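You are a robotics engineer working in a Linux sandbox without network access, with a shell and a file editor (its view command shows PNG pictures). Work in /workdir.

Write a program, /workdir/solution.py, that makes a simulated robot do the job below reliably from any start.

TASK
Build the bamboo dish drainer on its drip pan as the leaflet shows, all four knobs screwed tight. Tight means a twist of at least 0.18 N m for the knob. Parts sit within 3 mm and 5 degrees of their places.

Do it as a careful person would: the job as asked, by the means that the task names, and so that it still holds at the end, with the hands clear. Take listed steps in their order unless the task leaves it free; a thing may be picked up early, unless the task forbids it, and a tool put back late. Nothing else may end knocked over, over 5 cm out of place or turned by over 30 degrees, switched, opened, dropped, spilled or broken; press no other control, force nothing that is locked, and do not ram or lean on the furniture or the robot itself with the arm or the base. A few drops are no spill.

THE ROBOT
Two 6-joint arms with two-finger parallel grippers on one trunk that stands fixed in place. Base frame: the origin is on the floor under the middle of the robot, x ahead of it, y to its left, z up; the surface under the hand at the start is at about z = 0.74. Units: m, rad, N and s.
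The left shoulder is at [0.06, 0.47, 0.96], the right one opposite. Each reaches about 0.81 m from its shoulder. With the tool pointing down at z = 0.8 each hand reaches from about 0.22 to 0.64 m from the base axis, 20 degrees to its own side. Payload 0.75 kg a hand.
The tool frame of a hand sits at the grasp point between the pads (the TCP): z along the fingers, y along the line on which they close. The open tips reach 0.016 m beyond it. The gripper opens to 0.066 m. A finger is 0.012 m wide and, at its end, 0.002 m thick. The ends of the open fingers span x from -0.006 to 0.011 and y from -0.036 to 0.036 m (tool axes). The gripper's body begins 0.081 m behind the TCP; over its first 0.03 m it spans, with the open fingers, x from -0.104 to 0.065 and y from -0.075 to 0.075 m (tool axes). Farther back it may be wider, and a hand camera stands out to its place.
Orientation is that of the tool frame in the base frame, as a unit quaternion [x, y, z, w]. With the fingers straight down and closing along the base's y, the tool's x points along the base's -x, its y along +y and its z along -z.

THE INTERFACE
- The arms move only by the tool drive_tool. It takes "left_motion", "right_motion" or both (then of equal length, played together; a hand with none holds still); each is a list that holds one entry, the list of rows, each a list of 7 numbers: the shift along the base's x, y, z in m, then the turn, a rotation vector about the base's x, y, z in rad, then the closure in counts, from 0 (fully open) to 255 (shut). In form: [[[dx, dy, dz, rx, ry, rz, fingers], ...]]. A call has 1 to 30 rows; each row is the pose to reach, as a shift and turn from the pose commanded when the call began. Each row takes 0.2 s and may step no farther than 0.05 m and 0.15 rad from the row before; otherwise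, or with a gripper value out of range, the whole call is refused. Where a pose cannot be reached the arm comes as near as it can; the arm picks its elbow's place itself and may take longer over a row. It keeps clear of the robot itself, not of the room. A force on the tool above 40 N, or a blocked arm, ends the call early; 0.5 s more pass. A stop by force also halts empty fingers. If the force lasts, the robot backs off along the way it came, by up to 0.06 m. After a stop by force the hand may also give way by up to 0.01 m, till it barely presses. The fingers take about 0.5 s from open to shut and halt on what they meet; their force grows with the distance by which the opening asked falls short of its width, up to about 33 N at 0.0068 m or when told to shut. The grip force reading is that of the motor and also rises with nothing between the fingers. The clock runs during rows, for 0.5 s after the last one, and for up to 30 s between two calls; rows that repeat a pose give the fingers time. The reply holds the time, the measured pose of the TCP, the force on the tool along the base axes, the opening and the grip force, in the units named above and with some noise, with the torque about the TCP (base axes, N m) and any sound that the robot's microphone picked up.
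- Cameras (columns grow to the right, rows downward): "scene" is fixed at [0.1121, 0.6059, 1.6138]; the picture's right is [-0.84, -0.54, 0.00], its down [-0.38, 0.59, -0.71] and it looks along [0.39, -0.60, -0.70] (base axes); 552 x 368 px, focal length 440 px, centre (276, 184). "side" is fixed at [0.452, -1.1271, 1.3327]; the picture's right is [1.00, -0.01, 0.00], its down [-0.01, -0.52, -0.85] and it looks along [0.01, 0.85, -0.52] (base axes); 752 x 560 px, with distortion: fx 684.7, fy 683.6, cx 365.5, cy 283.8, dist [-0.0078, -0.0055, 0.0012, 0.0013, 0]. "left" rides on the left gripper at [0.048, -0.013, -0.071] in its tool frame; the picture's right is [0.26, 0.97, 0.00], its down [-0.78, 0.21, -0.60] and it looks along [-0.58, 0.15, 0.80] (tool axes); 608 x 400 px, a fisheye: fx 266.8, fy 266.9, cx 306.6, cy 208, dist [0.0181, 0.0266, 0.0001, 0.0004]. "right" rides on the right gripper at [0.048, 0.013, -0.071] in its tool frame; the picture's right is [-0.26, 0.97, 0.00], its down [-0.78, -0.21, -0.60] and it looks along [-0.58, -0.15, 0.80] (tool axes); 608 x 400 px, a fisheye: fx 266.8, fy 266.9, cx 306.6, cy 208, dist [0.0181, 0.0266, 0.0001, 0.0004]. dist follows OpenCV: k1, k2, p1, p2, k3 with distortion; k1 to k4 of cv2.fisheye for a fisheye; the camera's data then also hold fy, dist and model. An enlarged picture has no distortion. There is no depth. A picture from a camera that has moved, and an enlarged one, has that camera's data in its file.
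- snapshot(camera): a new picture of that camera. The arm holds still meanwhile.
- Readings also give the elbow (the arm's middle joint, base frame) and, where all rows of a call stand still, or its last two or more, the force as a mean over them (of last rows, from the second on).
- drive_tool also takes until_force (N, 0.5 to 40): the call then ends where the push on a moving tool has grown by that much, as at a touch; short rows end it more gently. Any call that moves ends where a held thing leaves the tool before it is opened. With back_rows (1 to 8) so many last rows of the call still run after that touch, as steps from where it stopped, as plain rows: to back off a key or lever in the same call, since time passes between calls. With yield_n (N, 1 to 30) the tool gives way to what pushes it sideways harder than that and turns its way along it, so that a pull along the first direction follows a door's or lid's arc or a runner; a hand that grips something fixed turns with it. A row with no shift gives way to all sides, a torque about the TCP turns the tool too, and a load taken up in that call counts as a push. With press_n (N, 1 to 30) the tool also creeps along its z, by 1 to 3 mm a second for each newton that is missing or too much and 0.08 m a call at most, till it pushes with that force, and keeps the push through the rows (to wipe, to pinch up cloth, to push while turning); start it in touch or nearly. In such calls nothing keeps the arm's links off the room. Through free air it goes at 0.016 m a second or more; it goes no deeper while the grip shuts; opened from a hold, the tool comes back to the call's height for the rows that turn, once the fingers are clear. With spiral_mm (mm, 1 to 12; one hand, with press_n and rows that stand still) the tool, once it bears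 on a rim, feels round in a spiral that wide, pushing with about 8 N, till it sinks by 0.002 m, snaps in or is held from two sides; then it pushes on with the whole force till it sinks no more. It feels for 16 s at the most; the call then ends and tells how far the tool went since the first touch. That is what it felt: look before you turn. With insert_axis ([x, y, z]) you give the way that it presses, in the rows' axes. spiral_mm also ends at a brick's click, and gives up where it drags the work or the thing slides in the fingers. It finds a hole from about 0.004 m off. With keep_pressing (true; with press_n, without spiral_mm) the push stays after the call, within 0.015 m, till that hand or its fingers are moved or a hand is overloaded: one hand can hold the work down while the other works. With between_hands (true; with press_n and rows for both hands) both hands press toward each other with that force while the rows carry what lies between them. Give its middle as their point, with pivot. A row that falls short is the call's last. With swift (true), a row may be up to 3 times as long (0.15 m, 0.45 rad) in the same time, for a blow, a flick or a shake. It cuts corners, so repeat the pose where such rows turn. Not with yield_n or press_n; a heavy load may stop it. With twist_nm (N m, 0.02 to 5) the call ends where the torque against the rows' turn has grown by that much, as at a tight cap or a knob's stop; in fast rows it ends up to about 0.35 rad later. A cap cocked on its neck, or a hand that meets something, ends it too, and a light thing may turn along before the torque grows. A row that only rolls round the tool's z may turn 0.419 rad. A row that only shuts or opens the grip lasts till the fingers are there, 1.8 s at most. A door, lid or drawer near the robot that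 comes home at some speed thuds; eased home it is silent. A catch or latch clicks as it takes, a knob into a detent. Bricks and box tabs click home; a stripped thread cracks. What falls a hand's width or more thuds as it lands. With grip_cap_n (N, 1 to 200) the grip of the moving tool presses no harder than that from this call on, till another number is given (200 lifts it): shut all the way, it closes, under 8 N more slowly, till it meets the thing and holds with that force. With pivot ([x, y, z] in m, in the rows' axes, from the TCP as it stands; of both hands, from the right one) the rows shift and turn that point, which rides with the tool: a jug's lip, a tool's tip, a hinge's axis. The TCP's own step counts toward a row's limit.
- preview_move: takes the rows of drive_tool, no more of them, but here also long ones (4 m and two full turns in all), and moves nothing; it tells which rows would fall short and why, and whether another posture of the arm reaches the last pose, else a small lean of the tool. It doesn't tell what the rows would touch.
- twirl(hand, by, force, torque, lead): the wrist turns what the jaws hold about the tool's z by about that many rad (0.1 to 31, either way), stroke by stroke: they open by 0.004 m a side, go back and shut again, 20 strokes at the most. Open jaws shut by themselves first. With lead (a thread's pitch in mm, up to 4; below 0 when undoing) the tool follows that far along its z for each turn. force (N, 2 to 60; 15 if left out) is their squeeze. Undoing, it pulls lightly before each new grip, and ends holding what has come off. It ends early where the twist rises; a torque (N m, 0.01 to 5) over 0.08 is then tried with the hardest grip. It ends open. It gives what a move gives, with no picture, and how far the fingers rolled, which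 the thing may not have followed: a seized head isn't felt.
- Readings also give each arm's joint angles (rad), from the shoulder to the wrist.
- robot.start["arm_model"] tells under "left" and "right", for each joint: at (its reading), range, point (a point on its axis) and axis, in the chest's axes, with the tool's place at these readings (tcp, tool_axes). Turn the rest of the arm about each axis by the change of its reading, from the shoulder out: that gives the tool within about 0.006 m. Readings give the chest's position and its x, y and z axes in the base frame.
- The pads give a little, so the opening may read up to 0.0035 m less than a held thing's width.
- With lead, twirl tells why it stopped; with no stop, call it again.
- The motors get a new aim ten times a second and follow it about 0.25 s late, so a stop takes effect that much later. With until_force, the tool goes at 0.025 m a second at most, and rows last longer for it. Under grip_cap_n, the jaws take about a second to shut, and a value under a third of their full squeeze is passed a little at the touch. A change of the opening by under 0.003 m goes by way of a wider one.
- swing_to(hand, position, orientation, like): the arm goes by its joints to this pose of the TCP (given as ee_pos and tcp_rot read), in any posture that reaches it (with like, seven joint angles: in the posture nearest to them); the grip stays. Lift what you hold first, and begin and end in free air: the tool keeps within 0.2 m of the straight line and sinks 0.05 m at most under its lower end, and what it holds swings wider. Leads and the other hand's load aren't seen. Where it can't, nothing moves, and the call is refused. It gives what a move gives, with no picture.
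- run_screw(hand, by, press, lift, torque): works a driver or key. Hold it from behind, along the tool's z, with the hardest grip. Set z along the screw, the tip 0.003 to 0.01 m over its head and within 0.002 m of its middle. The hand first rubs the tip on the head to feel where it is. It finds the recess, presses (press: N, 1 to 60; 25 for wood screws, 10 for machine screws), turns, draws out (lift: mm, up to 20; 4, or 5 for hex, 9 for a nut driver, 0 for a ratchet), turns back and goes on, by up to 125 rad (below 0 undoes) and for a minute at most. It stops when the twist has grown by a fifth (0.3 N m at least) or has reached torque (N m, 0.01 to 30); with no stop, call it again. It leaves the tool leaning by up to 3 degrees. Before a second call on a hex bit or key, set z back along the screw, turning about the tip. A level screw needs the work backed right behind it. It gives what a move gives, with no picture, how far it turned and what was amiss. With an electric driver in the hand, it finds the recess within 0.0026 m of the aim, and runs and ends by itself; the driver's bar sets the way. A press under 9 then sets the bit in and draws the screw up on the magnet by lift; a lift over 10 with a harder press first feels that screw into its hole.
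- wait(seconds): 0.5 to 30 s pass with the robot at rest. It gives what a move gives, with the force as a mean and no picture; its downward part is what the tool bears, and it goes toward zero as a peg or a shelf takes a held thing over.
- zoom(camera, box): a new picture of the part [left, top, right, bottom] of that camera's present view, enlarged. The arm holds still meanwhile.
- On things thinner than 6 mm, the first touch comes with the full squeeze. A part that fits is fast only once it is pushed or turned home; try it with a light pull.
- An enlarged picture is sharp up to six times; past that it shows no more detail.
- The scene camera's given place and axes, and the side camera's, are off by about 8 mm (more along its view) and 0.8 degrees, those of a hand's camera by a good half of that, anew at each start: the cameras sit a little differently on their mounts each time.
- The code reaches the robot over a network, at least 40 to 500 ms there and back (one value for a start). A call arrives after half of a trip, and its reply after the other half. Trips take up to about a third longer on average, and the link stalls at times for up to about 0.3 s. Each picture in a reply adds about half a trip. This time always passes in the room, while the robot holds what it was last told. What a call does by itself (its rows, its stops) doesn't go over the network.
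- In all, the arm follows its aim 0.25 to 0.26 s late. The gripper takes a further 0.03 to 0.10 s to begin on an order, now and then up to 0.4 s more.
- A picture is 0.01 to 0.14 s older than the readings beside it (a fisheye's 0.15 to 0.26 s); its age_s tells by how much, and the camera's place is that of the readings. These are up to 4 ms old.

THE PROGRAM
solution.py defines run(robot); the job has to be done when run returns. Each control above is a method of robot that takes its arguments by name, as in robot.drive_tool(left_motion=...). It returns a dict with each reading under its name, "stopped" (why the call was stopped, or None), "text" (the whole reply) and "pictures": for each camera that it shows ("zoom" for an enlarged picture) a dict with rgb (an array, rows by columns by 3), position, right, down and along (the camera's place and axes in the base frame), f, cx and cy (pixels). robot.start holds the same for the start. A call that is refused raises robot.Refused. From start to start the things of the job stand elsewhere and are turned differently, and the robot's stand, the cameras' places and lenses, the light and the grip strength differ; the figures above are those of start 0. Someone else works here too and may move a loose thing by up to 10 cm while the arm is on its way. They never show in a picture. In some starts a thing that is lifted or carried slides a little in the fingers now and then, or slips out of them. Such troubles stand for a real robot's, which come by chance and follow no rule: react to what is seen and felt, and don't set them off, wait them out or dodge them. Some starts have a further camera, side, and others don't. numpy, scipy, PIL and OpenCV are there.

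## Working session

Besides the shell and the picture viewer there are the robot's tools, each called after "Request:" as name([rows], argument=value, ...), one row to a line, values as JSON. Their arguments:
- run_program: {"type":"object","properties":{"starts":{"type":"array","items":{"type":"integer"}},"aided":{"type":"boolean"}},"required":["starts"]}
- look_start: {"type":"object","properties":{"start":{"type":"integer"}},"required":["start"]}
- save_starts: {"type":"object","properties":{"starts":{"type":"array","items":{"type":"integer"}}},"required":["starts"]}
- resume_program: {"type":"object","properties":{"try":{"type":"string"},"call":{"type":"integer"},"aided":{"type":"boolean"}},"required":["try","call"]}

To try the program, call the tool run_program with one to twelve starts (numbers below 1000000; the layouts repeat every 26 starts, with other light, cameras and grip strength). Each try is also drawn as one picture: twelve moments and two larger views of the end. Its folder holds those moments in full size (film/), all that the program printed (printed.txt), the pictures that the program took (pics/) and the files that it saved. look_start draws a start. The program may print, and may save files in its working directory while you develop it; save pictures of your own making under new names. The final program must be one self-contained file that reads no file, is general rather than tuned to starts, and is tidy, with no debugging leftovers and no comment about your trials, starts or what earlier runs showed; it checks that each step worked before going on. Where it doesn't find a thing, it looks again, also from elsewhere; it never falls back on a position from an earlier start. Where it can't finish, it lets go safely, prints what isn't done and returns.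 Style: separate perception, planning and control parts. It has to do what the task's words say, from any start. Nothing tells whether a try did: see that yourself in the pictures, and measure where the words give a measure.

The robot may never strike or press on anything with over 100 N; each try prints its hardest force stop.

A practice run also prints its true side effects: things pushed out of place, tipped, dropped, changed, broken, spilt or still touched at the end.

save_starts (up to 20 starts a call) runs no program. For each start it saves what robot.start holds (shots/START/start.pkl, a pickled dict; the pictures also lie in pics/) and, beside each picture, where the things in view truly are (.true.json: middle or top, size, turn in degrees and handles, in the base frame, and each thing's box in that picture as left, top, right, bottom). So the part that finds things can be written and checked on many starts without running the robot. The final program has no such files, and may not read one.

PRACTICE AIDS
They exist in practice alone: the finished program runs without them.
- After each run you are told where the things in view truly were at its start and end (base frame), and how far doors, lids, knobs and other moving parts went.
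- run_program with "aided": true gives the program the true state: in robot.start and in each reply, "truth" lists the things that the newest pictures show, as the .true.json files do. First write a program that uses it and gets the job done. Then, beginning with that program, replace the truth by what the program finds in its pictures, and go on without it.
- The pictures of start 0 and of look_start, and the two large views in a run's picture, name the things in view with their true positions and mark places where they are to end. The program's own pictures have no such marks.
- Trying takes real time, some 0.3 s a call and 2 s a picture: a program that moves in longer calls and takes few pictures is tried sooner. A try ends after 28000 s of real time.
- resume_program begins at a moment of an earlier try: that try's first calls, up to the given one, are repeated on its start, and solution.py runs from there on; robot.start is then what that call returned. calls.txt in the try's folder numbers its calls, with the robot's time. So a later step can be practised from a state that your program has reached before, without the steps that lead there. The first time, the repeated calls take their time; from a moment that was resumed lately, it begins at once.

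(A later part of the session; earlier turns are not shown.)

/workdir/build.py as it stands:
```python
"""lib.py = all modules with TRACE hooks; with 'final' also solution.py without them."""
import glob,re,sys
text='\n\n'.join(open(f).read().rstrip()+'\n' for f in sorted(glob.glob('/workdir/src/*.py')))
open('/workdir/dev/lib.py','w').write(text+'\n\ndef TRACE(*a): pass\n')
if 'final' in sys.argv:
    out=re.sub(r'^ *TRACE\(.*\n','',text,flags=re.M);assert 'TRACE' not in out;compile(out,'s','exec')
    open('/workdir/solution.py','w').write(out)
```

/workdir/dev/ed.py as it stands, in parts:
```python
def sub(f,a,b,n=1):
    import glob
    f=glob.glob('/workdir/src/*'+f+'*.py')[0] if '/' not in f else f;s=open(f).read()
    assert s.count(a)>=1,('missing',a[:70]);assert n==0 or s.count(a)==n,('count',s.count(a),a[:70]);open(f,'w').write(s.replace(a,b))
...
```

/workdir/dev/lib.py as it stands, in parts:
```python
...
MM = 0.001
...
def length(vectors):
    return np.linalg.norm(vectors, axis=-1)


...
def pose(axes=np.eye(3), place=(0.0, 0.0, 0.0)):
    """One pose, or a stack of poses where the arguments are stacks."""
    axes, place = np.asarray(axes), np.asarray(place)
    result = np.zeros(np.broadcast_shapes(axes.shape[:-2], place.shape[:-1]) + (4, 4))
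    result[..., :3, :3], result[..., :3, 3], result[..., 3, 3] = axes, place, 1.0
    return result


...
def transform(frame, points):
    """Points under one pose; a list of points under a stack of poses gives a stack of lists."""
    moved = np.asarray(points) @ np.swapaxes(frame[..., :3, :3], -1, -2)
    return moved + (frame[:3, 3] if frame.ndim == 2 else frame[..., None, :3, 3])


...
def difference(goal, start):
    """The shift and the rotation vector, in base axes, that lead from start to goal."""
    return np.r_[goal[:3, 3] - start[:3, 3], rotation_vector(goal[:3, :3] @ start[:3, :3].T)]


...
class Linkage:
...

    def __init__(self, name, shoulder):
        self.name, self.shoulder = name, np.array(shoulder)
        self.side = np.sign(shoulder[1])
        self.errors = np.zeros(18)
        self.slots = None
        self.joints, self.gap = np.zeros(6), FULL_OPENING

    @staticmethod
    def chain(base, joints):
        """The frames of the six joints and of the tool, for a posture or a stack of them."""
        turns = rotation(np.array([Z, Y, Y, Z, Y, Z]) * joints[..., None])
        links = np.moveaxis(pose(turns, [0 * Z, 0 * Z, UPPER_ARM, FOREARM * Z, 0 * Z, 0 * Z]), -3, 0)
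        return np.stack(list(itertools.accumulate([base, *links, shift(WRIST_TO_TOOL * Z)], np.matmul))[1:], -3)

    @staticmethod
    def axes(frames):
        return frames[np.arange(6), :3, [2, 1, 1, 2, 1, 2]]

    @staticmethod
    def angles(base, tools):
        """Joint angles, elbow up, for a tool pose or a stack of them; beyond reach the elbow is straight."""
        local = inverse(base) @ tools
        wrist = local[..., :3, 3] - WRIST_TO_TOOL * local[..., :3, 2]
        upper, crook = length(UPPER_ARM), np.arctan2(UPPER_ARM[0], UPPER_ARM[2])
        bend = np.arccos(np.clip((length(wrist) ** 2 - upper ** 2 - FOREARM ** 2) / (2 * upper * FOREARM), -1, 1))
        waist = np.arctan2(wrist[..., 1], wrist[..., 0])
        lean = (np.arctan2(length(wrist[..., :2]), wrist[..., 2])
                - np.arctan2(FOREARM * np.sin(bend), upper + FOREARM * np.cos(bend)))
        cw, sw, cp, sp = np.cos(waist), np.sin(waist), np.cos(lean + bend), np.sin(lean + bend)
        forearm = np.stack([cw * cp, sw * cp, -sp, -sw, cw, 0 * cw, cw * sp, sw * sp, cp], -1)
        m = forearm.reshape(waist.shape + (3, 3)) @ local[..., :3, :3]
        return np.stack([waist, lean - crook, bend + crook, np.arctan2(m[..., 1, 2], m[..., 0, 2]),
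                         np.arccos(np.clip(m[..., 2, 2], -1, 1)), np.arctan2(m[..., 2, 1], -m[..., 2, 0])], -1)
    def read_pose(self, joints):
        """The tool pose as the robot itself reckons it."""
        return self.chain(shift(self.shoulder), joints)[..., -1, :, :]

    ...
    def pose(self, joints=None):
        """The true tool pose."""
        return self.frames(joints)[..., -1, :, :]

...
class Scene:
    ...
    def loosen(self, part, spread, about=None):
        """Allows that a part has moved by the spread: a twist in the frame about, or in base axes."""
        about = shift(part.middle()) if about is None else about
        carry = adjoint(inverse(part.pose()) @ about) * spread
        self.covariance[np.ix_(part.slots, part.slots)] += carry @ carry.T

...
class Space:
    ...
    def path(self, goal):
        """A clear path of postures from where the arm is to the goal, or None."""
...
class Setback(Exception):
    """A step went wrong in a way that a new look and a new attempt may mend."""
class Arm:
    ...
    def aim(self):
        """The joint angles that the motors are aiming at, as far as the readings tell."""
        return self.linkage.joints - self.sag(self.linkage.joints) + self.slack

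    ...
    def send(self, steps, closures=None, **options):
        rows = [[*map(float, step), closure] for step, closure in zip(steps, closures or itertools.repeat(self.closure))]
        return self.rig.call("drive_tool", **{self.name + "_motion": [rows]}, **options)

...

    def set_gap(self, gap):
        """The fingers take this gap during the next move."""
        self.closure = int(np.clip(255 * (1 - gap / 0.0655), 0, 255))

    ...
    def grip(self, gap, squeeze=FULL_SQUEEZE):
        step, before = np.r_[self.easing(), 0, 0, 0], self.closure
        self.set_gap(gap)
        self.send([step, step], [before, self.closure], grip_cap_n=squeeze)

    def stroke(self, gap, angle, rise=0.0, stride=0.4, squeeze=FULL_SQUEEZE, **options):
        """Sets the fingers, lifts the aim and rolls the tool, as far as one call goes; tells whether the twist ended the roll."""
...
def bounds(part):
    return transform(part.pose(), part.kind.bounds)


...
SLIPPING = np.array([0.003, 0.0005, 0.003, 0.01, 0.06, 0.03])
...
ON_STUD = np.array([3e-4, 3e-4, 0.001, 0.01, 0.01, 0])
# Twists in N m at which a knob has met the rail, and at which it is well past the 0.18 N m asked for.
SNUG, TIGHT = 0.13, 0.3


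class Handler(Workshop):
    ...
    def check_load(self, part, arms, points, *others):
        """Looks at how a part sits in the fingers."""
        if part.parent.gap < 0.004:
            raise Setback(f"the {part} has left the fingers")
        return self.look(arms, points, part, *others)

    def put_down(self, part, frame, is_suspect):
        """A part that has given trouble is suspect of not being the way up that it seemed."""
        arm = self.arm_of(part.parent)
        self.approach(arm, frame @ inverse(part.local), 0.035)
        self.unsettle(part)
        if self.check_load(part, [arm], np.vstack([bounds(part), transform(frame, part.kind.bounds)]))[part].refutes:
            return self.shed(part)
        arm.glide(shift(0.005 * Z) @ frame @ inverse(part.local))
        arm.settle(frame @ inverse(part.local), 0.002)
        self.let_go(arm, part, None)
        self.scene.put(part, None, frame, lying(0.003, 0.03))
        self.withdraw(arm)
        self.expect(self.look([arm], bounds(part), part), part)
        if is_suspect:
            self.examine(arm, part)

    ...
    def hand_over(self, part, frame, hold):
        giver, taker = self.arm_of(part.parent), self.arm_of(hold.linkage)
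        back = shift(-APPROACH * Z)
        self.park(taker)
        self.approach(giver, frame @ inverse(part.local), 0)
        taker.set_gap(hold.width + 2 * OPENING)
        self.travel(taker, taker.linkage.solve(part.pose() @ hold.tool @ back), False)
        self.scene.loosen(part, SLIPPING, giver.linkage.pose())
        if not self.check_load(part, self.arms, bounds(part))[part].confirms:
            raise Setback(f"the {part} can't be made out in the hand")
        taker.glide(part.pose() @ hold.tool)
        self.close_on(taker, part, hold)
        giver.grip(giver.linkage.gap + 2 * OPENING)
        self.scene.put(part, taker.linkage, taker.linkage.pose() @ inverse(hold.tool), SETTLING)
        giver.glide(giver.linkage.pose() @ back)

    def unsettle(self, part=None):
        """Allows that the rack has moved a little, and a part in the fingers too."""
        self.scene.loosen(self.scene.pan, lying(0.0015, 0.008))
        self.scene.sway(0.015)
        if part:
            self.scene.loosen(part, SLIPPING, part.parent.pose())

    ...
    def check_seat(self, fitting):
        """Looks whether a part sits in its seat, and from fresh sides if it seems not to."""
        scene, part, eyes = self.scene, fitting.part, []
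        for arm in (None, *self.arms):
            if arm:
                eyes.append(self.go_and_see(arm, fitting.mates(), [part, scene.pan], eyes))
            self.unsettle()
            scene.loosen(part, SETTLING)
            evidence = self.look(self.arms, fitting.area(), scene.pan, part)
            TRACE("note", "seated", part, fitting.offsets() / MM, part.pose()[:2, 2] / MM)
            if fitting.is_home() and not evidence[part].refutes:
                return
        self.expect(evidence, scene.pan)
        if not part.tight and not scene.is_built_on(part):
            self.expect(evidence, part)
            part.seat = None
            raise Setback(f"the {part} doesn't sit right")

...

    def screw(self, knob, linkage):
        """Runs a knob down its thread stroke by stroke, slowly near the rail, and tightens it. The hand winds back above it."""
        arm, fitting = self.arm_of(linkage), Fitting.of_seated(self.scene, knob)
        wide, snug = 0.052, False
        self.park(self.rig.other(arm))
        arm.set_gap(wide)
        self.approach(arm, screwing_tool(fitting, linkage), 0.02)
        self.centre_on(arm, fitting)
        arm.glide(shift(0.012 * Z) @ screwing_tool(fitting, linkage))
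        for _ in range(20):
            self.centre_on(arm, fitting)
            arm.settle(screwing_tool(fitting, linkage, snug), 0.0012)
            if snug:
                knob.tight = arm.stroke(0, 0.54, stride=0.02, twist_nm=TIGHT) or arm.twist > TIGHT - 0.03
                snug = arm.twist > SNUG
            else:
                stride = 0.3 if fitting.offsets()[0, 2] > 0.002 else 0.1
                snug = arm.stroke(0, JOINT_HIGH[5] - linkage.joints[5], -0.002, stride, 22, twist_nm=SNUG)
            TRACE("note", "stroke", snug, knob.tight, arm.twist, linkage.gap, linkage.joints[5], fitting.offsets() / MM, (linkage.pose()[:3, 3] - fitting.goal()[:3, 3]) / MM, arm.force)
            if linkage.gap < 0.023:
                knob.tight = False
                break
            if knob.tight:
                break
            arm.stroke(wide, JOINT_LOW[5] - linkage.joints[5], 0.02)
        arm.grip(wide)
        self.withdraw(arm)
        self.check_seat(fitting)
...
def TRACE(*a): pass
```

```bash
cd /workdir && cat dev/ed.py && cat > /tmp/e1.py <<'EOF'
import sys; sys.path.insert(0,'/workdir/dev')
from ed import *
sub('g','''    def set_gap(self, gap):''','''    def roll(self, angle):
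        """Rolls the tool gently by a small angle, and returns the twist against it."""
        axis = self.linkage.read_pose(self.aim())[:3, 2]
        self.send(np.linspace(0, np.r_[0, 0, 0, angle * axis], 3)[1:])
        return self.twist

    def set_gap(self, gap):''')
sub('i','''# Twists in N m at which a knob has met the rail, and at which it is well past the 0.18 N m asked for.
SNUG, TIGHT = 0.13, 0.3
''','''# Twists in N m at which a knob has met the rail, is safely past the 0.18 N m asked for, and needs no more.
SNUG, TIGHT, AMPLE = 0.13, 0.22, 0.28
# With a narrower gap the fingers have no proper hold of a knob.
KNOB_GAP = 0.023
''')
sub('i','''    def screw(self, knob, linkage):''','''    @staticmethod
    def tighten(arm):
        """Turns a snug knob on in small steps, and returns the twist that it has borne.

        A weak grip ends this early: the fingers are pushed apart as they begin to ride over the knob's flats.
        """
        arm.grip(0)
        twists, gaps, borne = [0.0, 0.0], [arm.linkage.gap], 0.0
        while len(gaps) <= 22 and borne < AMPLE and gaps[-1] > KNOB_GAP:
            twists.append(arm.roll(0.05))
            gaps.append(arm.linkage.gap)
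            borne = max(borne, np.mean(twists[-3:]))
            if borne > TIGHT and gaps[-1] > min(gaps) + 0.00055:
                break
        TRACE("note", "tightened", borne, np.array(twists[2:]) * 100, np.array(gaps) / MM)
        return borne

    def screw(self, knob, linkage):''')
sub('i','''                knob.tight = arm.stroke(0, 0.54, stride=0.02, twist_nm=TIGHT) or arm.twist > TIGHT - 0.03
                snug = arm.twist > SNUG
''','''                twist = self.tighten(arm)
                snug, knob.tight = twist > SNUG, twist > TIGHT
''')
sub('i','''            if linkage.gap < 0.023:''','''            if linkage.gap <= KNOB_GAP:''')
sub('i','''    def put_down(self, part, frame, is_suspect):''','''    def check_hold(self, part, arms, points):
        """Looks whether a part still sits in the fingers as its next move was planned, and returns the evidence for it."""
        planned = part.local
        self.scene.loosen(part, SLIPPING, part.parent.pose())
        evidence = self.check_load(part, arms, points)[part]
        if not evidence.refutes and length(difference(part.local, planned)[3:]) > 0.2:
            raise Setback(f"the {part} has tipped in the fingers")
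        return evidence

    def put_down(self, part, frame, is_suspect):''')
sub('i','''        self.unsettle(part)
        if self.check_load(part, [arm], np.vstack([bounds(part), transform(frame, part.kind.bounds)]))[part].refutes:
''','''        self.unsettle()
        if self.check_hold(part, [arm], np.vstack([bounds(part), transform(frame, part.kind.bounds)])).refutes:
''')
sub('i','''        self.scene.loosen(part, SLIPPING, giver.linkage.pose())
        if not self.check_load(part, self.arms, bounds(part))[part].confirms:
''','''        if not self.check_hold(part, self.arms, bounds(part)).confirms:
''')
EOF
python3 /tmp/e1.py && python3 build.py && sed -n 150,310p src/f_grasps.py
```

```text
def sub(f,a,b,n=1):
    import glob
    f=glob.glob('/workdir/src/*'+f+'*.py')[0] if '/' not in f else f;s=open(f).read()
    assert s.count(a)>=1,('missing',a[:70]);assert n==0 or s.count(a)==n,('count',s.count(a),a[:70]);open(f,'w').write(s.replace(a,b))
def between(f,a,b,new):
    """replace from a up to (not including) b; b=None: to the end"""
    import glob
    f=glob.glob('/workdir/src/*'+f+'*.py')[0] if '/' not in f else f;s=open(f).read();assert s.count(a)==1,(s.count(a),a)
    i=s.index(a);j=len(s) if b is None else s.index(b,i+len(a));open(f,'w').write(s[:i]+new+s[j:])Traceback (most recent call last):
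  File "/tmp/e1.py", line 3, in <module>
    sub('g','''    def set_gap(self, gap):''','''    def roll(self, angle):
    ~~~^^^^^^^^^^^^^^^^^^^^^^^^^^^^^^^^^^^^^^^^^^^^^^^^^^^^^^^^^^^^^^^^^^^^
            """Rolls the tool gently by a small angle, and returns the twist against it."""
            ^^^^^^^^^^^^^^^^^^^^^^^^^^^^^^^^^^^^^^^^^^^^^^^^^^^^^^^^^^^^^^^^^^^^^^^^^^^^^^^
    ...<3 lines>...
    
    
        def set_gap(self, gap):''')
        ^^^^^^^^^^^^^^^^^^^^^^^^^^^
  File "/workdir/dev/ed.py", line 4, in sub
    assert s.count(a)>=1,('missing',a[:70]);assert n==0 or s.count(a)==n,('count',s.count(a),a[:70]);open(f,'w').write(s.replace(a,b))
           ^^^^^^^^^^^^^
AssertionError: ('missing', '    def set_gap(self, gap):')
```

Request:
run_program(starts=[181,176,160,200,201,202,203,204,205,206,207,208], aided=true)

```text
start 181: the program ran to its end; ended at 2 s after 1 calls; force stops 0; side effects: none; picture: runs/040_start181/film.png
truly, at the start (base frame, m): drip pan middle [0.534, -0.255, 0.753], turned -85.0 degrees; end frame middle [0.534, -0.487, 0.75], turned -95.0 degrees; end frame middle [0.584, -0.672, 0.75], turned -97.0 degrees; slat middle [0.517, -0.078, 0.748], turned 2.0 degrees; slat middle [0.515, -0.028, 0.748], turned 4.0 degrees; slat middle [0.441, 0.024, 0.748], turned -1.0 degrees; slat middle [0.501, 0.059, 0.748], turned 1.0 degrees; slat middle [0.502, 0.092, 0.748], turned 0.0 degrees; four-peg rail middle [0.509, 0.138, 0.747], turned 1.0 degrees; long peg middle [0.369, -0.474, 0.803], turned -86.0 degrees; long peg middle [0.372, -0.516, 0.803], turned -86.0 degrees; long peg middle [0.375, -0.558, 0.803], turned -86.0 degrees; long peg middle [0.378, -0.6, 0.803], turned -86.0 degrees; three-peg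 rail middle [0.344, -0.293, 0.747], turned 78.0 degrees; short peg middle [0.329, -0.498, 0.786], turned -86.0 degrees; short peg middle [0.332, -0.54, 0.786], turned -86.0 degrees
truly, at the end (base frame, m): drip pan middle [0.534, -0.255, 0.753], turned -85.0 degrees; end frame middle [0.534, -0.487, 0.75], turned -95.0 degrees; end frame middle [0.584, -0.672, 0.75], turned -97.0 degrees; slat middle [0.517, -0.078, 0.748], turned 2.0 degrees; slat middle [0.515, -0.028, 0.748], turned 4.0 degrees; slat middle [0.441, 0.024, 0.748], turned -1.0 degrees; slat middle [0.501, 0.059, 0.748], turned 1.0 degrees; slat middle [0.502, 0.092, 0.748], turned 0.0 degrees; four-peg rail middle [0.509, 0.138, 0.747], turned 1.0 degrees; long peg middle [0.369, -0.474, 0.803], turned -86.0 degrees; long peg middle [0.372, -0.516, 0.803], turned -86.0 degrees; long peg middle [0.375, -0.558, 0.803], turned -86.0 degrees; long peg middle [0.378, -0.6, 0.803], turned -86.0 degrees; three-peg rail middle [0.344, -0.293, 0.747], turned 78.0 degrees; short peg middle [0.329, -0.498, 0.786], turned -86.0 degrees; short peg middle [0.332, -0.54, 0.786], turned -86.0 degrees
GRIP 15.2 15.6 0.0

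start 176: the program ran to its end; ended at 2 s after 1 calls; force stops 0; side effects: none; picture: runs/040_start176/film.png
truly, at the start (base frame, m): drip pan middle [0.565, -0.219, 0.753], turned -92.0 degrees; end frame middle [0.562, -0.438, 0.75], turned -88.0 degrees; end frame middle [0.575, -0.605, 0.75], turned -93.0 degrees; slat middle [0.497, -0.034, 0.748], turned 0.0 degrees; slat middle [0.517, 0.03, 0.748], turned 0.0 degrees; slat middle [0.553, 0.062, 0.748], turned 1.0 degrees; slat middle [0.481, 0.095, 0.748], turned 0.0 degrees; slat middle [0.542, 0.137, 0.748], turned 4.0 degrees; four-peg rail middle [0.598, 0.313, 0.747], turned 168.0 degrees; long peg middle [0.421, -0.446, 0.803], turned -103.0 degrees; long peg middle [0.412, -0.487, 0.803], turned -103.0 degrees; long peg middle [0.403, -0.528, 0.803], turned -103.0 degrees; long peg middle [0.393, -0.569, 0.803], turned -103.0 degrees; three-peg rail middle [0.381, -0.22, 0.747], turned 72.0 degrees; short peg middle [0.376, -0.457, 0.786], turned -103.0 degrees; short peg middle [0.366, -0.498, 0.786], turned -103.0 degrees
truly, at the end (base frame, m): drip pan middle [0.565, -0.219, 0.753], turned -92.0 degrees; end frame middle [0.562, -0.438, 0.75], turned -88.0 degrees; end frame middle [0.575, -0.605, 0.75], turned -93.0 degrees; slat middle [0.497, -0.034, 0.748], turned 0.0 degrees; slat middle [0.517, 0.03, 0.748], turned 0.0 degrees; slat middle [0.553, 0.062, 0.748], turned 1.0 degrees; slat middle [0.481, 0.095, 0.748], turned 0.0 degrees; slat middle [0.542, 0.137, 0.748], turned 4.0 degrees; four-peg rail middle [0.598, 0.313, 0.747], turned 168.0 degrees; long peg middle [0.421, -0.446, 0.803], turned -103.0 degrees; long peg middle [0.412, -0.487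, 0.803], turned -103.0 degrees; long peg middle [0.403, -0.528, 0.803], turned -103.0 degrees; long peg middle [0.393, -0.569, 0.803], turned -103.0 degrees; three-peg rail middle [0.381, -0.22, 0.747], turned 72.0 degrees; short peg middle [0.376, -0.457, 0.786], turned -103.0 degrees; short peg middle [0.366, -0.498, 0.786], turned -103.0 degrees
GRIP 15.5 16.6 0.0

start 160: the program ran to its end; ended at 2 s after 1 calls; force stops 0; side effects: none; picture: runs/040_start160/film.png
truly, at the start (base frame, m): drip pan middle [0.596, -0.213, 0.753], turned -91.0 degrees; end frame middle [0.598, -0.435, 0.75], turned -94.0 degrees; end frame middle [0.598, -0.607, 0.75], turned -115.0 degrees; slat middle [0.59, -0.037, 0.748], turned -179.0 degrees; slat middle [0.529, 0.012, 0.748], turned -1.0 degrees; slat middle [0.503, 0.059, 0.748], turned 1.0 degrees; slat middle [0.546, 0.097, 0.748], turned 2.0 degrees; slat middle [0.55, 0.146, 0.748], turned 3.0 degrees; four-peg rail middle [0.642, 0.268, 0.747], turned 146.0 degrees; long peg middle [0.447, -0.433, 0.803], turned -96.0 degrees; long peg middle [0.442, -0.475, 0.803], turned -96.0 degrees; long peg middle [0.438, -0.517, 0.803], turned -96.0 degrees; long peg middle [0.434, -0.559, 0.803], turned -96.0 degrees; three-peg rail middle [0.409, -0.148, 0.747], turned -96.0 degrees; short peg middle [0.403, -0.45, 0.786], turned -96.0 degrees; short peg middle [0.399, -0.492, 0.786], turned -96.0 degrees
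truly, at the end (base frame, m): drip pan middle [0.596, -0.213, 0.753], turned -91.0 degrees; end frame middle [0.598, -0.435, 0.75], turned -94.0 degrees; end frame middle [0.598, -0.607, 0.75], turned -115.0 degrees; slat middle [0.59, -0.037, 0.748], turned -179.0 degrees; slat middle [0.529, 0.012, 0.748], turned -1.0 degrees; slat middle [0.503, 0.059, 0.748], turned 1.0 degrees; slat middle [0.546, 0.097, 0.748], turned 2.0 degrees; slat middle [0.55, 0.146, 0.748], turned 3.0 degrees; four-peg rail middle [0.642, 0.268, 0.747], turned 146.0 degrees; long peg middle [0.447, -0.433, 0.803], turned -96.0 degrees; long peg middle [0.442, -0.475, 0.803], turned -96.0 degrees; long peg middle [0.438, -0.517, 0.803], turned -96.0 degrees; long peg middle [0.434, -0.559, 0.803], turned -96.0 degrees; three-peg rail middle [0.409, -0.148, 0.747], turned -96.0 degrees; short peg middle [0.403, -0.45, 0.786], turned -96.0 degrees; short peg middle [0.399, -0.492, 0.786], turned -96.0 degrees
GRIP 18.3 15.8 0.0

start 200: the program ran to its end; ended at 2 s after 1 calls; force stops 0; side effects: none; picture: runs/040_start200/film.png
truly, at the start (base frame, m): drip pan middle [0.546, -0.16, 0.753], turned -90.0 degrees; end frame middle [0.584, -0.398, 0.75], turned -90.0 degrees; end frame middle [0.59, -0.568, 0.75], turned -79.0 degrees; slat middle [0.621, 0.03, 0.748], turned -4.0 degrees; slat middle [0.579, 0.072, 0.748], turned -1.0 degrees; slat middle [0.595, 0.114, 0.748], turned 4.0 degrees; slat middle [0.559, 0.164, 0.748], turned 1.0 degrees; slat middle [0.559, 0.212, 0.748], turned -5.0 degrees; four-peg rail middle [0.69, 0.318, 0.747], turned -7.0 degrees; long peg middle [0.441, -0.426, 0.803], turned -98.0 degrees; long peg middle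 [0.436, -0.468, 0.803], turned -98.0 degrees; long peg middle [0.43, -0.51, 0.803], turned -98.0 degrees; long peg middle [0.425, -0.551, 0.803], turned -98.0 degrees; three-peg rail middle [0.408, -0.15, 0.747], turned -90.0 degrees; short peg middle [0.397, -0.442, 0.786], turned -98.0 degrees; short peg middle [0.391, -0.483, 0.786], turned -98.0 degrees
truly, at the end (base frame, m): drip pan middle [0.546, -0.16, 0.753], turned -90.0 degrees; end frame middle [0.584, -0.398, 0.75], turned -90.0 degrees; end frame middle [0.59, -0.568, 0.75], turned -79.0 degrees; slat middle [0.621, 0.03, 0.748], turned -4.0 degrees; slat middle [0.579, 0.072, 0.748], turned -1.0 degrees; slat middle [0.595, 0.114, 0.748], turned 4.0 degrees; slat middle [0.559, 0.164, 0.748], turned 1.0 degrees; slat middle [0.559, 0.212, 0.748], turned -5.0 degrees; four-peg rail middle [0.69, 0.318, 0.747], turned -7.0 degrees; long peg middle [0.441, -0.426, 0.803], turned -98.0 degrees; long peg middle [0.436, -0.468, 0.803], turned -98.0 degrees; long peg middle [0.43, -0.51, 0.803], turned -98.0 degrees; long peg middle [0.425, -0.551, 0.803], turned -98.0 degrees; three-peg rail middle [0.408, -0.15, 0.747], turned -90.0 degrees; short peg middle [0.397, -0.442, 0.786], turned -98.0 degrees; short peg middle [0.391, -0.483, 0.786], turned -98.0 degrees
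GRIP 25.7 26.1 0.0

start 201: the program ran to its end; ended at 2 s after 1 calls; force stops 0; side effects: none; picture: runs/040_start201/film.png
truly, at the start (base frame, m): drip pan middle [0.511, -0.111, 0.753], turned -95.0 degrees; end frame middle [0.549, -0.349, 0.75], turned -89.0 degrees; end frame middle [0.583, -0.522, 0.75], turned -113.0 degrees; slat middle [0.506, 0.069, 0.748], turned -4.0 degrees; slat middle [0.497, 0.127, 0.748], turned -3.0 degrees; slat middle [0.579, 0.175, 0.748], turned 179.0 degrees; slat middle [0.492, 0.213, 0.748], turned -1.0 degrees; slat middle [0.462, 0.273, 0.748], turned 0.0 degrees; four-peg rail middle [0.489, 0.306, 0.747], turned 0.0 degrees; long peg middle [0.359, -0.308, 0.803], turned -84.0 degrees; long peg middle [0.364, -0.35, 0.803], turned -84.0 degrees; long peg middle [0.368, -0.392, 0.803], turned -84.0 degrees; long peg middle [0.372, -0.434, 0.803], turned -84.0 degrees; three-peg rail middle [0.349, -0.096, 0.747], turned -85.0 degrees; short peg middle [0.32, -0.333, 0.786], turned -84.0 degrees; short peg middle [0.324, -0.375, 0.786], turned -84.0 degrees
truly, at the end (base frame, m): drip pan middle [0.511, -0.111, 0.753], turned -95.0 degrees; end frame middle [0.549, -0.349, 0.75], turned -89.0 degrees; end frame middle [0.583, -0.522, 0.75], turned -113.0 degrees; slat middle [0.506, 0.069, 0.748], turned -4.0 degrees; slat middle [0.497, 0.127, 0.748], turned -3.0 degrees; slat middle [0.579, 0.175, 0.748], turned 179.0 degrees; slat middle [0.492, 0.213, 0.748], turned -1.0 degrees; slat middle [0.462, 0.273, 0.748], turned 0.0 degrees; four-peg rail middle [0.489, 0.306, 0.747], turned 0.0 degrees; long peg middle [0.359, -0.308, 0.803], turned -84.0 degrees; long peg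 middle [0.364, -0.35, 0.803], turned -84.0 degrees; long peg middle [0.368, -0.392, 0.803], turned -84.0 degrees; long peg middle [0.372, -0.434, 0.803], turned -84.0 degrees; three-peg rail middle [0.349, -0.096, 0.747], turned -85.0 degrees; short peg middle [0.32, -0.333, 0.786], turned -84.0 degrees; short peg middle [0.324, -0.375, 0.786], turned -84.0 degrees
GRIP 22.8 25.5 0.0

start 202: the program ran to its end; ended at 2 s after 1 calls; force stops 0; side effects: none; picture: runs/040_start202/film.png
truly, at the start (base frame, m): drip pan middle [0.565, -0.219, 0.753], turned -92.0 degrees; end frame middle [0.562, -0.438, 0.75], turned -88.0 degrees; end frame middle [0.575, -0.605, 0.75], turned -93.0 degrees; slat middle [0.497, -0.034, 0.748], turned 0.0 degrees; slat middle [0.517, 0.03, 0.748], turned 0.0 degrees; slat middle [0.553, 0.062, 0.748], turned 1.0 degrees; slat middle [0.481, 0.095, 0.748], turned 0.0 degrees; slat middle [0.542, 0.137, 0.748], turned 4.0 degrees; four-peg rail middle [0.598, 0.313, 0.747], turned 168.0 degrees; long peg middle [0.421, -0.446, 0.803], turned -103.0 degrees; long peg middle [0.412, -0.487, 0.803], turned -103.0 degrees; long peg middle [0.403, -0.528, 0.803], turned -103.0 degrees; long peg middle [0.393, -0.569, 0.803], turned -103.0 degrees; three-peg rail middle [0.381, -0.22, 0.747], turned 72.0 degrees; short peg middle [0.376, -0.457, 0.786], turned -103.0 degrees; short peg middle [0.366, -0.498, 0.786], turned -103.0 degrees
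truly, at the end (base frame, m): drip pan middle [0.565, -0.219, 0.753], turned -92.0 degrees; end frame middle [0.562, -0.438, 0.75], turned -88.0 degrees; end frame middle [0.575, -0.605, 0.75], turned -93.0 degrees; slat middle [0.497, -0.034, 0.748], turned 0.0 degrees; slat middle [0.517, 0.03, 0.748], turned 0.0 degrees; slat middle [0.553, 0.062, 0.748], turned 1.0 degrees; slat middle [0.481, 0.095, 0.748], turned 0.0 degrees; slat middle [0.542, 0.137, 0.748], turned 4.0 degrees; four-peg rail middle [0.598, 0.313, 0.747], turned 168.0 degrees; long peg middle [0.421, -0.446, 0.803], turned -103.0 degrees; long peg middle [0.412, -0.487, 0.803], turned -103.0 degrees; long peg middle [0.403, -0.528, 0.803], turned -103.0 degrees; long peg middle [0.393, -0.569, 0.803], turned -103.0 degrees; three-peg rail middle [0.381, -0.22, 0.747], turned 72.0 degrees; short peg middle [0.376, -0.457, 0.786], turned -103.0 degrees; short peg middle [0.366, -0.498, 0.786], turned -103.0 degrees
GRIP 25.6 25.8 0.0

start 203: the program ran to its end; ended at 2 s after 1 calls; force stops 0; side effects: none; picture: runs/040_start203/film.png
truly, at the start (base frame, m): drip pan middle [0.61, -0.117, 0.753], turned -87.0 degrees; end frame middle [0.59, -0.345, 0.75], turned -94.0 degrees; end frame middle [0.668, -0.521, 0.75], turned -113.0 degrees; slat middle [0.616, 0.068, 0.748], turned 4.0 degrees; slat middle [0.544, 0.121, 0.748], turned -1.0 degrees; slat middle [0.61, 0.159, 0.748], turned -3.0 degrees; slat middle [0.632, 0.207, 0.748], turned 176.0 degrees; slat middle [0.561, 0.359, 0.748], turned -160.0 degrees; four-peg rail middle [0.58, 0.262, 0.747], turned -2.0 degrees; long peg middle [0.416, -0.344, 0.803], turned -86.0 degrees; long peg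 middle [0.419, -0.386, 0.803], turned -86.0 degrees; long peg middle [0.422, -0.428, 0.803], turned -86.0 degrees; long peg middle [0.425, -0.47, 0.803], turned -86.0 degrees; three-peg rail middle [0.434, -0.163, 0.747], turned -88.0 degrees; short peg middle [0.376, -0.368, 0.786], turned -86.0 degrees; short peg middle [0.379, -0.41, 0.786], turned -86.0 degrees
truly, at the end (base frame, m): drip pan middle [0.61, -0.117, 0.753], turned -87.0 degrees; end frame middle [0.59, -0.345, 0.75], turned -94.0 degrees; end frame middle [0.668, -0.521, 0.75], turned -113.0 degrees; slat middle [0.616, 0.068, 0.748], turned 4.0 degrees; slat middle [0.544, 0.121, 0.748], turned -1.0 degrees; slat middle [0.61, 0.159, 0.748], turned -3.0 degrees; slat middle [0.632, 0.207, 0.748], turned 176.0 degrees; slat middle [0.561, 0.359, 0.748], turned -160.0 degrees; four-peg rail middle [0.58, 0.262, 0.747], turned -2.0 degrees; long peg middle [0.416, -0.344, 0.803], turned -86.0 degrees; long peg middle [0.419, -0.386, 0.803], turned -86.0 degrees; long peg middle [0.422, -0.428, 0.803], turned -86.0 degrees; long peg middle [0.425, -0.47, 0.803], turned -86.0 degrees; three-peg rail middle [0.434, -0.163, 0.747], turned -88.0 degrees; short peg middle [0.376, -0.368, 0.786], turned -86.0 degrees; short peg middle [0.379, -0.41, 0.786], turned -86.0 degrees
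GRIP 25.4 25.5 0.0

start 204: the program ran to its end; ended at 2 s after 1 calls; force stops 0; side effects: none; picture: runs/040_start204/film.png
truly, at the start (base frame, m): drip pan middle [0.608, -0.168, 0.753], turned -90.0 degrees; end frame middle [0.642, -0.403, 0.75], turned -89.0 degrees; end frame middle [0.69, -0.569, 0.75], turned -95.0 degrees; slat middle [0.595, 0.0, 0.748], turned 2.0 degrees; slat middle [0.572, 0.076, 0.748], turned 0.0 degrees; slat middle [0.616, 0.11, 0.748], turned 178.0 degrees; slat middle [0.621, 0.154, 0.748], turned -1.0 degrees; slat middle [0.57, 0.203, 0.748], turned 2.0 degrees; four-peg rail middle [0.616, 0.344, 0.747], turned -54.0 degrees; long peg middle [0.481, -0.404, 0.803], turned -96.0 degrees; long peg middle [0.477, -0.446, 0.803], turned -96.0 degrees; long peg middle [0.473, -0.488, 0.803], turned -96.0 degrees; long peg middle [0.468, -0.529, 0.803], turned -96.0 degrees; three-peg rail middle [0.431, -0.184, 0.747], turned -99.0 degrees; short peg middle [0.438, -0.421, 0.786], turned -96.0 degrees; short peg middle [0.433, -0.462, 0.786], turned -96.0 degrees
truly, at the end (base frame, m): drip pan middle [0.608, -0.168, 0.753], turned -90.0 degrees; end frame middle [0.642, -0.403, 0.75], turned -89.0 degrees; end frame middle [0.69, -0.569, 0.75], turned -95.0 degrees; slat middle [0.595, 0.0, 0.748], turned 2.0 degrees; slat middle [0.572, 0.076, 0.748], turned 0.0 degrees; slat middle [0.616, 0.11, 0.748], turned 178.0 degrees; slat middle [0.621, 0.154, 0.748], turned -1.0 degrees; slat middle [0.57, 0.203, 0.748], turned 2.0 degrees; four-peg rail middle [0.616, 0.344, 0.747], turned -54.0 degrees; long peg middle [0.481, -0.404, 0.803], turned -96.0 degrees; long peg middle [0.477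, -0.446, 0.803], turned -96.0 degrees; long peg middle [0.473, -0.488, 0.803], turned -96.0 degrees; long peg middle [0.468, -0.529, 0.803], turned -96.0 degrees; three-peg rail middle [0.431, -0.184, 0.747], turned -99.0 degrees; short peg middle [0.438, -0.421, 0.786], turned -96.0 degrees; short peg middle [0.433, -0.462, 0.786], turned -96.0 degrees
GRIP 19.5 18.7 0.0

start 205: the program ran to its end; ended at 2 s after 1 calls; force stops 0; side effects: none; picture: runs/040_start205/film.png
truly, at the start (base frame, m): drip pan middle [0.592, -0.093, 0.753], turned -87.0 degrees; end frame middle [0.588, -0.315, 0.75], turned -89.0 degrees; end frame middle [0.621, -0.471, 0.75], turned -92.0 degrees; slat middle [0.486, 0.081, 0.748], turned 177.0 degrees; slat middle [0.556, 0.12, 0.748], turned 0.0 degrees; slat middle [0.619, 0.173, 0.748], turned -180.0 degrees; slat middle [0.569, 0.208, 0.748], turned 3.0 degrees; slat middle [0.548, 0.268, 0.748], turned -3.0 degrees; four-peg rail middle [0.485, 0.387, 0.747], turned -148.0 degrees; long peg middle [0.412, -0.304, 0.803], turned -87.0 degrees; long peg middle [0.415, -0.346, 0.803], turned -87.0 degrees; long peg middle [0.417, -0.388, 0.803], turned -87.0 degrees; long peg middle [0.419, -0.43, 0.803], turned -87.0 degrees; three-peg rail middle [0.413, -0.125, 0.747], turned -94.0 degrees; short peg middle [0.371, -0.327, 0.786], turned -87.0 degrees; short peg middle [0.374, -0.369, 0.786], turned -87.0 degrees
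truly, at the end (base frame, m): drip pan middle [0.592, -0.093, 0.753], turned -87.0 degrees; end frame middle [0.588, -0.315, 0.75], turned -89.0 degrees; end frame middle [0.621, -0.471, 0.75], turned -92.0 degrees; slat middle [0.486, 0.081, 0.748], turned 177.0 degrees; slat middle [0.556, 0.12, 0.748], turned 0.0 degrees; slat middle [0.619, 0.173, 0.748], turned -180.0 degrees; slat middle [0.569, 0.208, 0.748], turned 3.0 degrees; slat middle [0.548, 0.268, 0.748], turned -3.0 degrees; four-peg rail middle [0.485, 0.387, 0.747], turned -148.0 degrees; long peg middle [0.412, -0.304, 0.803], turned -87.0 degrees; long peg middle [0.415, -0.346, 0.803], turned -87.0 degrees; long peg middle [0.417, -0.388, 0.803], turned -87.0 degrees; long peg middle [0.419, -0.43, 0.803], turned -87.0 degrees; three-peg rail middle [0.413, -0.125, 0.747], turned -94.0 degrees; short peg middle [0.371, -0.327, 0.786], turned -87.0 degrees; short peg middle [0.374, -0.369, 0.786], turned -87.0 degrees
GRIP 25.9 25.2 0.0

start 206: the program ran to its end; ended at 2 s after 1 calls; force stops 0; side effects: none; picture: runs/040_start206/film.png
truly, at the start (base frame, m): drip pan middle [0.63, -0.058, 0.753], turned -93.0 degrees; end frame middle [0.615, -0.283, 0.75], turned -89.0 degrees; end frame middle [0.713, -0.434, 0.75], turned -83.0 degrees; slat middle [0.612, 0.139, 0.748], turned -1.0 degrees; slat middle [0.619, 0.18, 0.748], turned -2.0 degrees; slat middle [0.605, 0.219, 0.748], turned 1.0 degrees; slat middle [0.666, 0.262, 0.748], turned 178.0 degrees; slat middle [0.594, 0.296, 0.748], turned -1.0 degrees; four-peg rail middle [0.598, 0.335, 0.747], turned -1.0 degrees; long peg middle [0.458, -0.255, 0.803], turned -84.0 degrees; long peg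 middle [0.462, -0.296, 0.803], turned -84.0 degrees; long peg middle [0.466, -0.338, 0.803], turned -84.0 degrees; long peg middle [0.47, -0.38, 0.803], turned -84.0 degrees; three-peg rail middle [0.434, -0.019, 0.747], turned 110.0 degrees; short peg middle [0.418, -0.28, 0.786], turned -84.0 degrees; short peg middle [0.422, -0.321, 0.786], turned -84.0 degrees
truly, at the end (base frame, m): drip pan middle [0.63, -0.058, 0.753], turned -93.0 degrees; end frame middle [0.615, -0.283, 0.75], turned -89.0 degrees; end frame middle [0.713, -0.434, 0.75], turned -83.0 degrees; slat middle [0.612, 0.139, 0.748], turned -1.0 degrees; slat middle [0.619, 0.18, 0.748], turned -2.0 degrees; slat middle [0.605, 0.219, 0.748], turned 1.0 degrees; slat middle [0.666, 0.262, 0.748], turned 178.0 degrees; slat middle [0.594, 0.296, 0.748], turned -1.0 degrees; four-peg rail middle [0.598, 0.335, 0.747], turned -1.0 degrees; long peg middle [0.458, -0.255, 0.803], turned -84.0 degrees; long peg middle [0.462, -0.296, 0.803], turned -84.0 degrees; long peg middle [0.466, -0.338, 0.803], turned -84.0 degrees; long peg middle [0.47, -0.38, 0.803], turned -84.0 degrees; three-peg rail middle [0.434, -0.019, 0.747], turned 110.0 degrees; short peg middle [0.418, -0.28, 0.786], turned -84.0 degrees; short peg middle [0.422, -0.321, 0.786], turned -84.0 degrees
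GRIP 24.1 26.1 0.0

start 207: the program ran to its end; ended at 2 s after 1 calls; force stops 0; side effects: none; picture: runs/040_start207/film.png
truly, at the start (base frame, m): drip pan middle [0.534, -0.255, 0.753], turned -85.0 degrees; end frame middle [0.534, -0.487, 0.75], turned -95.0 degrees; end frame middle [0.584, -0.672, 0.75], turned -97.0 degrees; slat middle [0.517, -0.078, 0.748], turned 2.0 degrees; slat middle [0.515, -0.028, 0.748], turned 4.0 degrees; slat middle [0.441, 0.024, 0.748], turned -1.0 degrees; slat middle [0.501, 0.059, 0.748], turned 1.0 degrees; slat middle [0.502, 0.092, 0.748], turned 0.0 degrees; four-peg rail middle [0.509, 0.138, 0.747], turned 1.0 degrees; long peg middle [0.369, -0.474, 0.803], turned -86.0 degrees; long peg middle [0.372, -0.516, 0.803], turned -86.0 degrees; long peg middle [0.375, -0.558, 0.803], turned -86.0 degrees; long peg middle [0.378, -0.6, 0.803], turned -86.0 degrees; three-peg rail middle [0.344, -0.293, 0.747], turned 78.0 degrees; short peg middle [0.329, -0.498, 0.786], turned -86.0 degrees; short peg middle [0.332, -0.54, 0.786], turned -86.0 degrees
truly, at the end (base frame, m): drip pan middle [0.534, -0.255, 0.753], turned -85.0 degrees; end frame middle [0.534, -0.487, 0.75], turned -95.0 degrees; end frame middle [0.584, -0.672, 0.75], turned -97.0 degrees; slat middle [0.517, -0.078, 0.748], turned 2.0 degrees; slat middle [0.515, -0.028, 0.748], turned 4.0 degrees; slat middle [0.441, 0.024, 0.748], turned -1.0 degrees; slat middle [0.501, 0.059, 0.748], turned 1.0 degrees; slat middle [0.502, 0.092, 0.748], turned 0.0 degrees; four-peg rail middle [0.509, 0.138, 0.747], turned 1.0 degrees; long peg middle [0.369, -0.474, 0.803], turned -86.0 degrees; long peg middle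 [0.372, -0.516, 0.803], turned -86.0 degrees; long peg middle [0.375, -0.558, 0.803], turned -86.0 degrees; long peg middle [0.378, -0.6, 0.803], turned -86.0 degrees; three-peg rail middle [0.344, -0.293, 0.747], turned 78.0 degrees; short peg middle [0.329, -0.498, 0.786], turned -86.0 degrees; short peg middle [0.332, -0.54, 0.786], turned -86.0 degrees
GRIP 22.9 22.4 0.0

start 208: the program ran to its end; ended at 2 s after 1 calls; force stops 0; side effects: none; picture: runs/040_start208/film.png
truly, at the start (base frame, m): drip pan middle [0.656, -0.141, 0.753], turned -90.0 degrees; end frame middle [0.61, -0.385, 0.75], turned -97.0 degrees; end frame middle [0.614, -0.557, 0.75], turned -108.0 degrees; slat middle [0.574, 0.032, 0.748], turned 2.0 degrees; slat middle [0.618, 0.072, 0.748], turned 1.0 degrees; slat middle [0.512, 0.115, 0.748], turned -2.0 degrees; slat middle [0.606, 0.154, 0.748], turned 0.0 degrees; slat middle [0.683, 0.239, 0.748], turned -7.0 degrees; four-peg rail middle [0.732, 0.345, 0.747], turned 166.0 degrees; long peg middle [0.45, -0.346, 0.803], turned -90.0 degrees; long peg middle [0.451, -0.388, 0.803], turned -90.0 degrees; long peg middle [0.451, -0.43, 0.803], turned -90.0 degrees; long peg middle [0.451, -0.472, 0.803], turned -90.0 degrees; three-peg rail middle [0.45, -0.154, 0.747], turned -95.0 degrees; short peg middle [0.408, -0.367, 0.786], turned -90.0 degrees; short peg middle [0.409, -0.409, 0.786], turned -90.0 degrees
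truly, at the end (base frame, m): drip pan middle [0.656, -0.141, 0.753], turned -90.0 degrees; end frame middle [0.61, -0.385, 0.75], turned -97.0 degrees; end frame middle [0.614, -0.557, 0.75], turned -108.0 degrees; slat middle [0.574, 0.032, 0.748], turned 2.0 degrees; slat middle [0.618, 0.072, 0.748], turned 1.0 degrees; slat middle [0.512, 0.115, 0.748], turned -2.0 degrees; slat middle [0.606, 0.154, 0.748], turned 0.0 degrees; slat middle [0.683, 0.239, 0.748], turned -7.0 degrees; four-peg rail middle [0.732, 0.345, 0.747], turned 166.0 degrees; long peg middle [0.45, -0.346, 0.803], turned -90.0 degrees; long peg middle [0.451, -0.388, 0.803], turned -90.0 degrees; long peg middle [0.451, -0.43, 0.803], turned -90.0 degrees; long peg middle [0.451, -0.472, 0.803], turned -90.0 degrees; three-peg rail middle [0.45, -0.154, 0.747], turned -95.0 degrees; short peg middle [0.408, -0.367, 0.786], turned -90.0 degrees; short peg middle [0.409, -0.409, 0.786], turned -90.0 degrees
GRIP 25.7 25.7 0.0
```

```bash
cd /workdir && sed -i "s/^sub('g',/sub('g_control',/; s/^sub('i',/sub('i_handling',/" /tmp/e1.py && python3 /tmp/e1.py && python3 build.py && diff -r src /tmp/src_036 | grep -c '^[<>]'; sed -n 150,310p src/f_grasps.py
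```

```text
51

def table_spots(scene, relief, kind, count=160):
    """Poses in which a part can be put aside."""
    low, high = scene.table
    frames = flat_pose(*(scattered(60000) * (*(high - low), 2 * np.pi) + (*low, 0)).T) @ kind.rests[0]
    frames = frames[on_table(scene, transform(frames, kind.bounds), 0.035)]
    for points in (kind.samples[:8], kind.cloud[::2]):
        shadows = transform(frames, points) * (1, 1, 0) + (TABLE + 0.007) * Z
        frames = frames[relief.clearance(shadows, 1) > 0][:10 * count]
    return frames[:count]


def rail_spots(scene, kind):
    """Poses in which a knob can wait on a fitted rail for the other hand."""
    rails = [part for part in scene.parts if part.seat and part.kind in RAILS and kind is KNOB]
    return np.reshape([scene.pan.pose() @ shift([x * MM, rail.local[1, 3], DECK * MM])
                       for rail in rails for x in range(-70, 71, 10)], (-1, 4, 4))


def meeting_poses(scene, kind):
    """Poses above the table, midway between the arms, in which a part can change hands."""
    cube = pose(Rotation.create_group("O").as_matrix())
    turns = np.concatenate([turn(axis, np.pi / 4) @ cube for axis in (0 * X, X, Y, Z)]) @ shift(-kind.middle)
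    x = max(scene.table[0, 0] + 0.09, 0.38)
    return np.concatenate([shift([x, 0, TABLE + height]) @ turns for height in (0.17, 0.28)])


class Router:
    """Finds the cheapest way of a part to one of its goal poses: in one grasp, or regrasped on the table or in the air."""

    def __init__(self, scene, part, goals, fees, seating):
        self.scene, self.part, self.goals, self.seating = scene, part, goals, seating
        self.fees = np.reshape(fees, (-1, 1, 1))
        self.grasps = GRASPS[part.kind]
        self.relief = Relief(scene.solids([part]) + scene.fixtures)
        self.to_go = {linkage: self.goal_costs(linkage, self.grasps).min((0, 2), initial=np.inf)
                      for linkage in scene.linkages}
        self.spots = self.meetings = self.from_spots = self.from_meetings = None

    def goal_costs(self, linkage, grasps, lenient=False):
        costs = grasp_costs(linkage, self.relief, self.goals, grasps, lenient) + self.fees
        return costs + unfit_to_seat(self.part.kind, grasps) if self.seating else costs

    def allow_regrasps(self):
        hands, kind = self.scene.linkages, self.part.kind
        self.spots = np.concatenate([table_spots(self.scene, self.relief, kind), rail_spots(self.scene, kind)])
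        self.meetings = meeting_poses(self.scene, kind)
        at_spots, at_meetings = ({hand: grasp_costs(hand, self.relief, frames, self.grasps) for hand in hands}
                                 for frames in (self.spots, self.meetings))
        for _ in range(3):
            self.from_spots = REGRASP_COST + length((self.spots[:, :3, 3] - self.part.middle()) * (0.7, 0.7, 3)) + np.min(
                [(at_spots[hand].min(2) + self.to_go[hand]).min(1) for hand in hands], 0)
            self.from_meetings = {hand: at_meetings[hand] + self.to_go[hand][:, None] + HANDOVER_COST
                                  + self.meetings[:, 2, 3, None, None] - TABLE for hand in hands}
            for hand in hands:
                by_table = (at_spots[hand].min(2) + self.from_spots[:, None]).min(0, initial=np.inf)
                by_air = (at_meetings[hand] + self.takeovers(hand, self.grasps, self.grasps.mutual_room)).min((0, 2))
                self.to_go[hand] = np.min([self.to_go[hand], by_table, by_air], 0)

    def takeovers(self, giver, grasps, room):
        """For each meeting and grasp of the giver, the least cost from there on for the other hand."""
        onward = self.from_meetings[self.scene.other(giver)].reshape(len(self.meetings), -1)
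        costs = [np.where(room[:, np.isfinite(row)], row[np.isfinite(row)], np.inf).min(1, initial=np.inf)
                 for row in onward]
        return np.reshape(costs, (-1, *grasps.tools.shape[:2]))

    def pick(self, lenient):
        """The cost of the whole way, and the hold with which it begins."""
        best = np.inf, None
        for linkage in self.scene.linkages:
            costs = grasp_costs(linkage, self.relief, self.part.pose()[None], self.grasps, lenient)[0]
            cost, index = least(costs + self.to_go[linkage][:, None], self.part.mishaps)
            if cost < best[0]:
                best = cost, Hold(linkage, self.grasps.tools[index], self.grasps.widths[index[0]])
        return best

    def leg(self):
        """The next leg for the part as it now sits in the hand."""
        hand, spins, mishaps = self.part.parent, self.part.kind.spins, self.part.mishaps
        held = Grasps(spins, [(inverse(self.part.local), hand.gap + 0.0015, 0)])
        cost, index = least(self.goal_costs(hand, held, True), mishaps)
        if np.isfinite(cost):
            return Leg(cost, self.goals[index[0]] @ spins[index[2]], goal=index[0])
        if self.spots is None:
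            self.allow_regrasps()
        best = Leg(np.inf)
        at_spots, at_meetings = (grasp_costs(hand, self.relief, frames, held, True) for frames in (self.spots, self.meetings))
        cost, index = least(at_spots + self.from_spots[:, None, None], mishaps)
        if cost < best.cost:
            best = Leg(cost, self.spots[index[0]] @ spins[index[2]])
        room, taker = held.leave_room(self.grasps), self.scene.other(hand)
        cost, index = least(at_meetings + self.takeovers(hand, held, room), mishaps)
        if cost < best.cost:
            onward = self.from_meetings[taker][index[0]]
            _, grasp = least(np.where(room[index[2]].reshape(onward.shape), onward, np.inf))
            hold = Hold(taker, inverse(spins[index[2]]) @ self.grasps.tools[grasp], self.grasps.widths[grasp[0]])
            best = Leg(cost, self.meetings[index[0]] @ spins[index[2]], taker=hold)
        return best


@dataclass
class Fitting:
    """A part on its way into a seat; local is its ideal pose on the pan."""
    scene: Scene
    part: Part
    seat: Seat
    local: np.ndarray

    @classmethod
    def of_seated(cls, scene, part):
        return cls(scene, part, part.seat, part.ideal())

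    def goal(self):
        """Where the part must go to mate with the bearing parts as they truly stand."""
        base = levelled(self.scene.pan.pose())
        keys = transform(base @ self.local, self.seat.keys) + self.seat.entry * Z
        bearers = [part for part in self.scene.parts if part.seat and part.kind is self.seat.bearer]
        mates = keys.copy()
        for mate in mates if bearers else ():
            bearer = min(bearers, key=lambda part: length(part.middle() - mate))
            mate[:2] = transform(bearer.pose() @ inverse(base @ bearer.ideal()), mate)[:2]
        yaw = np.cross(unit(keys[-1] - keys[0]), unit(mates[-1] - mates[0]))[2]
        return displaced(base @ self.local, np.r_[(mates - keys).mean(0), yaw * Z])

    def tool(self, height):
        return shift(height * Z) @ self.goal() @ inverse(self.part.local)

    def mates(self):
        return transform(self.goal(), self.seat.keys) + self.seat.entry * Z

    def offsets(self):
        return transform(self.part.pose(), self.seat.keys) - transform(self.goal(), self.seat.keys)

    def is_feasible(self):
        linkage, tool = self.part.parent, self.tool(self.depth())[None]
        relief = Relief(self.scene.solids([self.part]))
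        return np.isfinite(strain(linkage, tool, 0.1)[0]) and hand_is_clear(relief, tool, linkage.gap, 0.004)[0]

    def depth(self):
        """How high above its place the part is due to rest: a knob goes no farther than its thread until it is turned."""
        return THREAD * MM * (self.part.kind is KNOB and not self.part.tight)

    def has_entered(self):
        offsets = self.offsets()
        heights = offsets[:, 2] - self.depth()
        return (heights.min() < 0.0025 and heights.max() < max(self.seat.entry - self.depth(), 0.005) / 2
                and length(offsets[:, :2].mean(0)) < 0.0035)

    def is_home(self):
        offsets = self.offsets()
        if self.depth():
            return length(offsets[0, :2]) < 0.008 and -0.004 < offsets[0, 2] < self.seat.entry + 0.003
        return (-0.004 < offsets[:, 2].min() and offsets[:, 2].max() < 0.0024
                and length(offsets[:, :2]).max() < 0.004 and length(self.part.pose()[:2, 2]) < 0.15)

    def area(self):
        """Points that span what a picture of the fitting should show."""
        around = np.array(box((-0.03, 0.03), (-0.03, 0.03), (-0.04, 0)))
        return np.vstack([transform(self.part.pose(), self.part.kind.bounds), *(mate + around for mate in self.mates())])
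```

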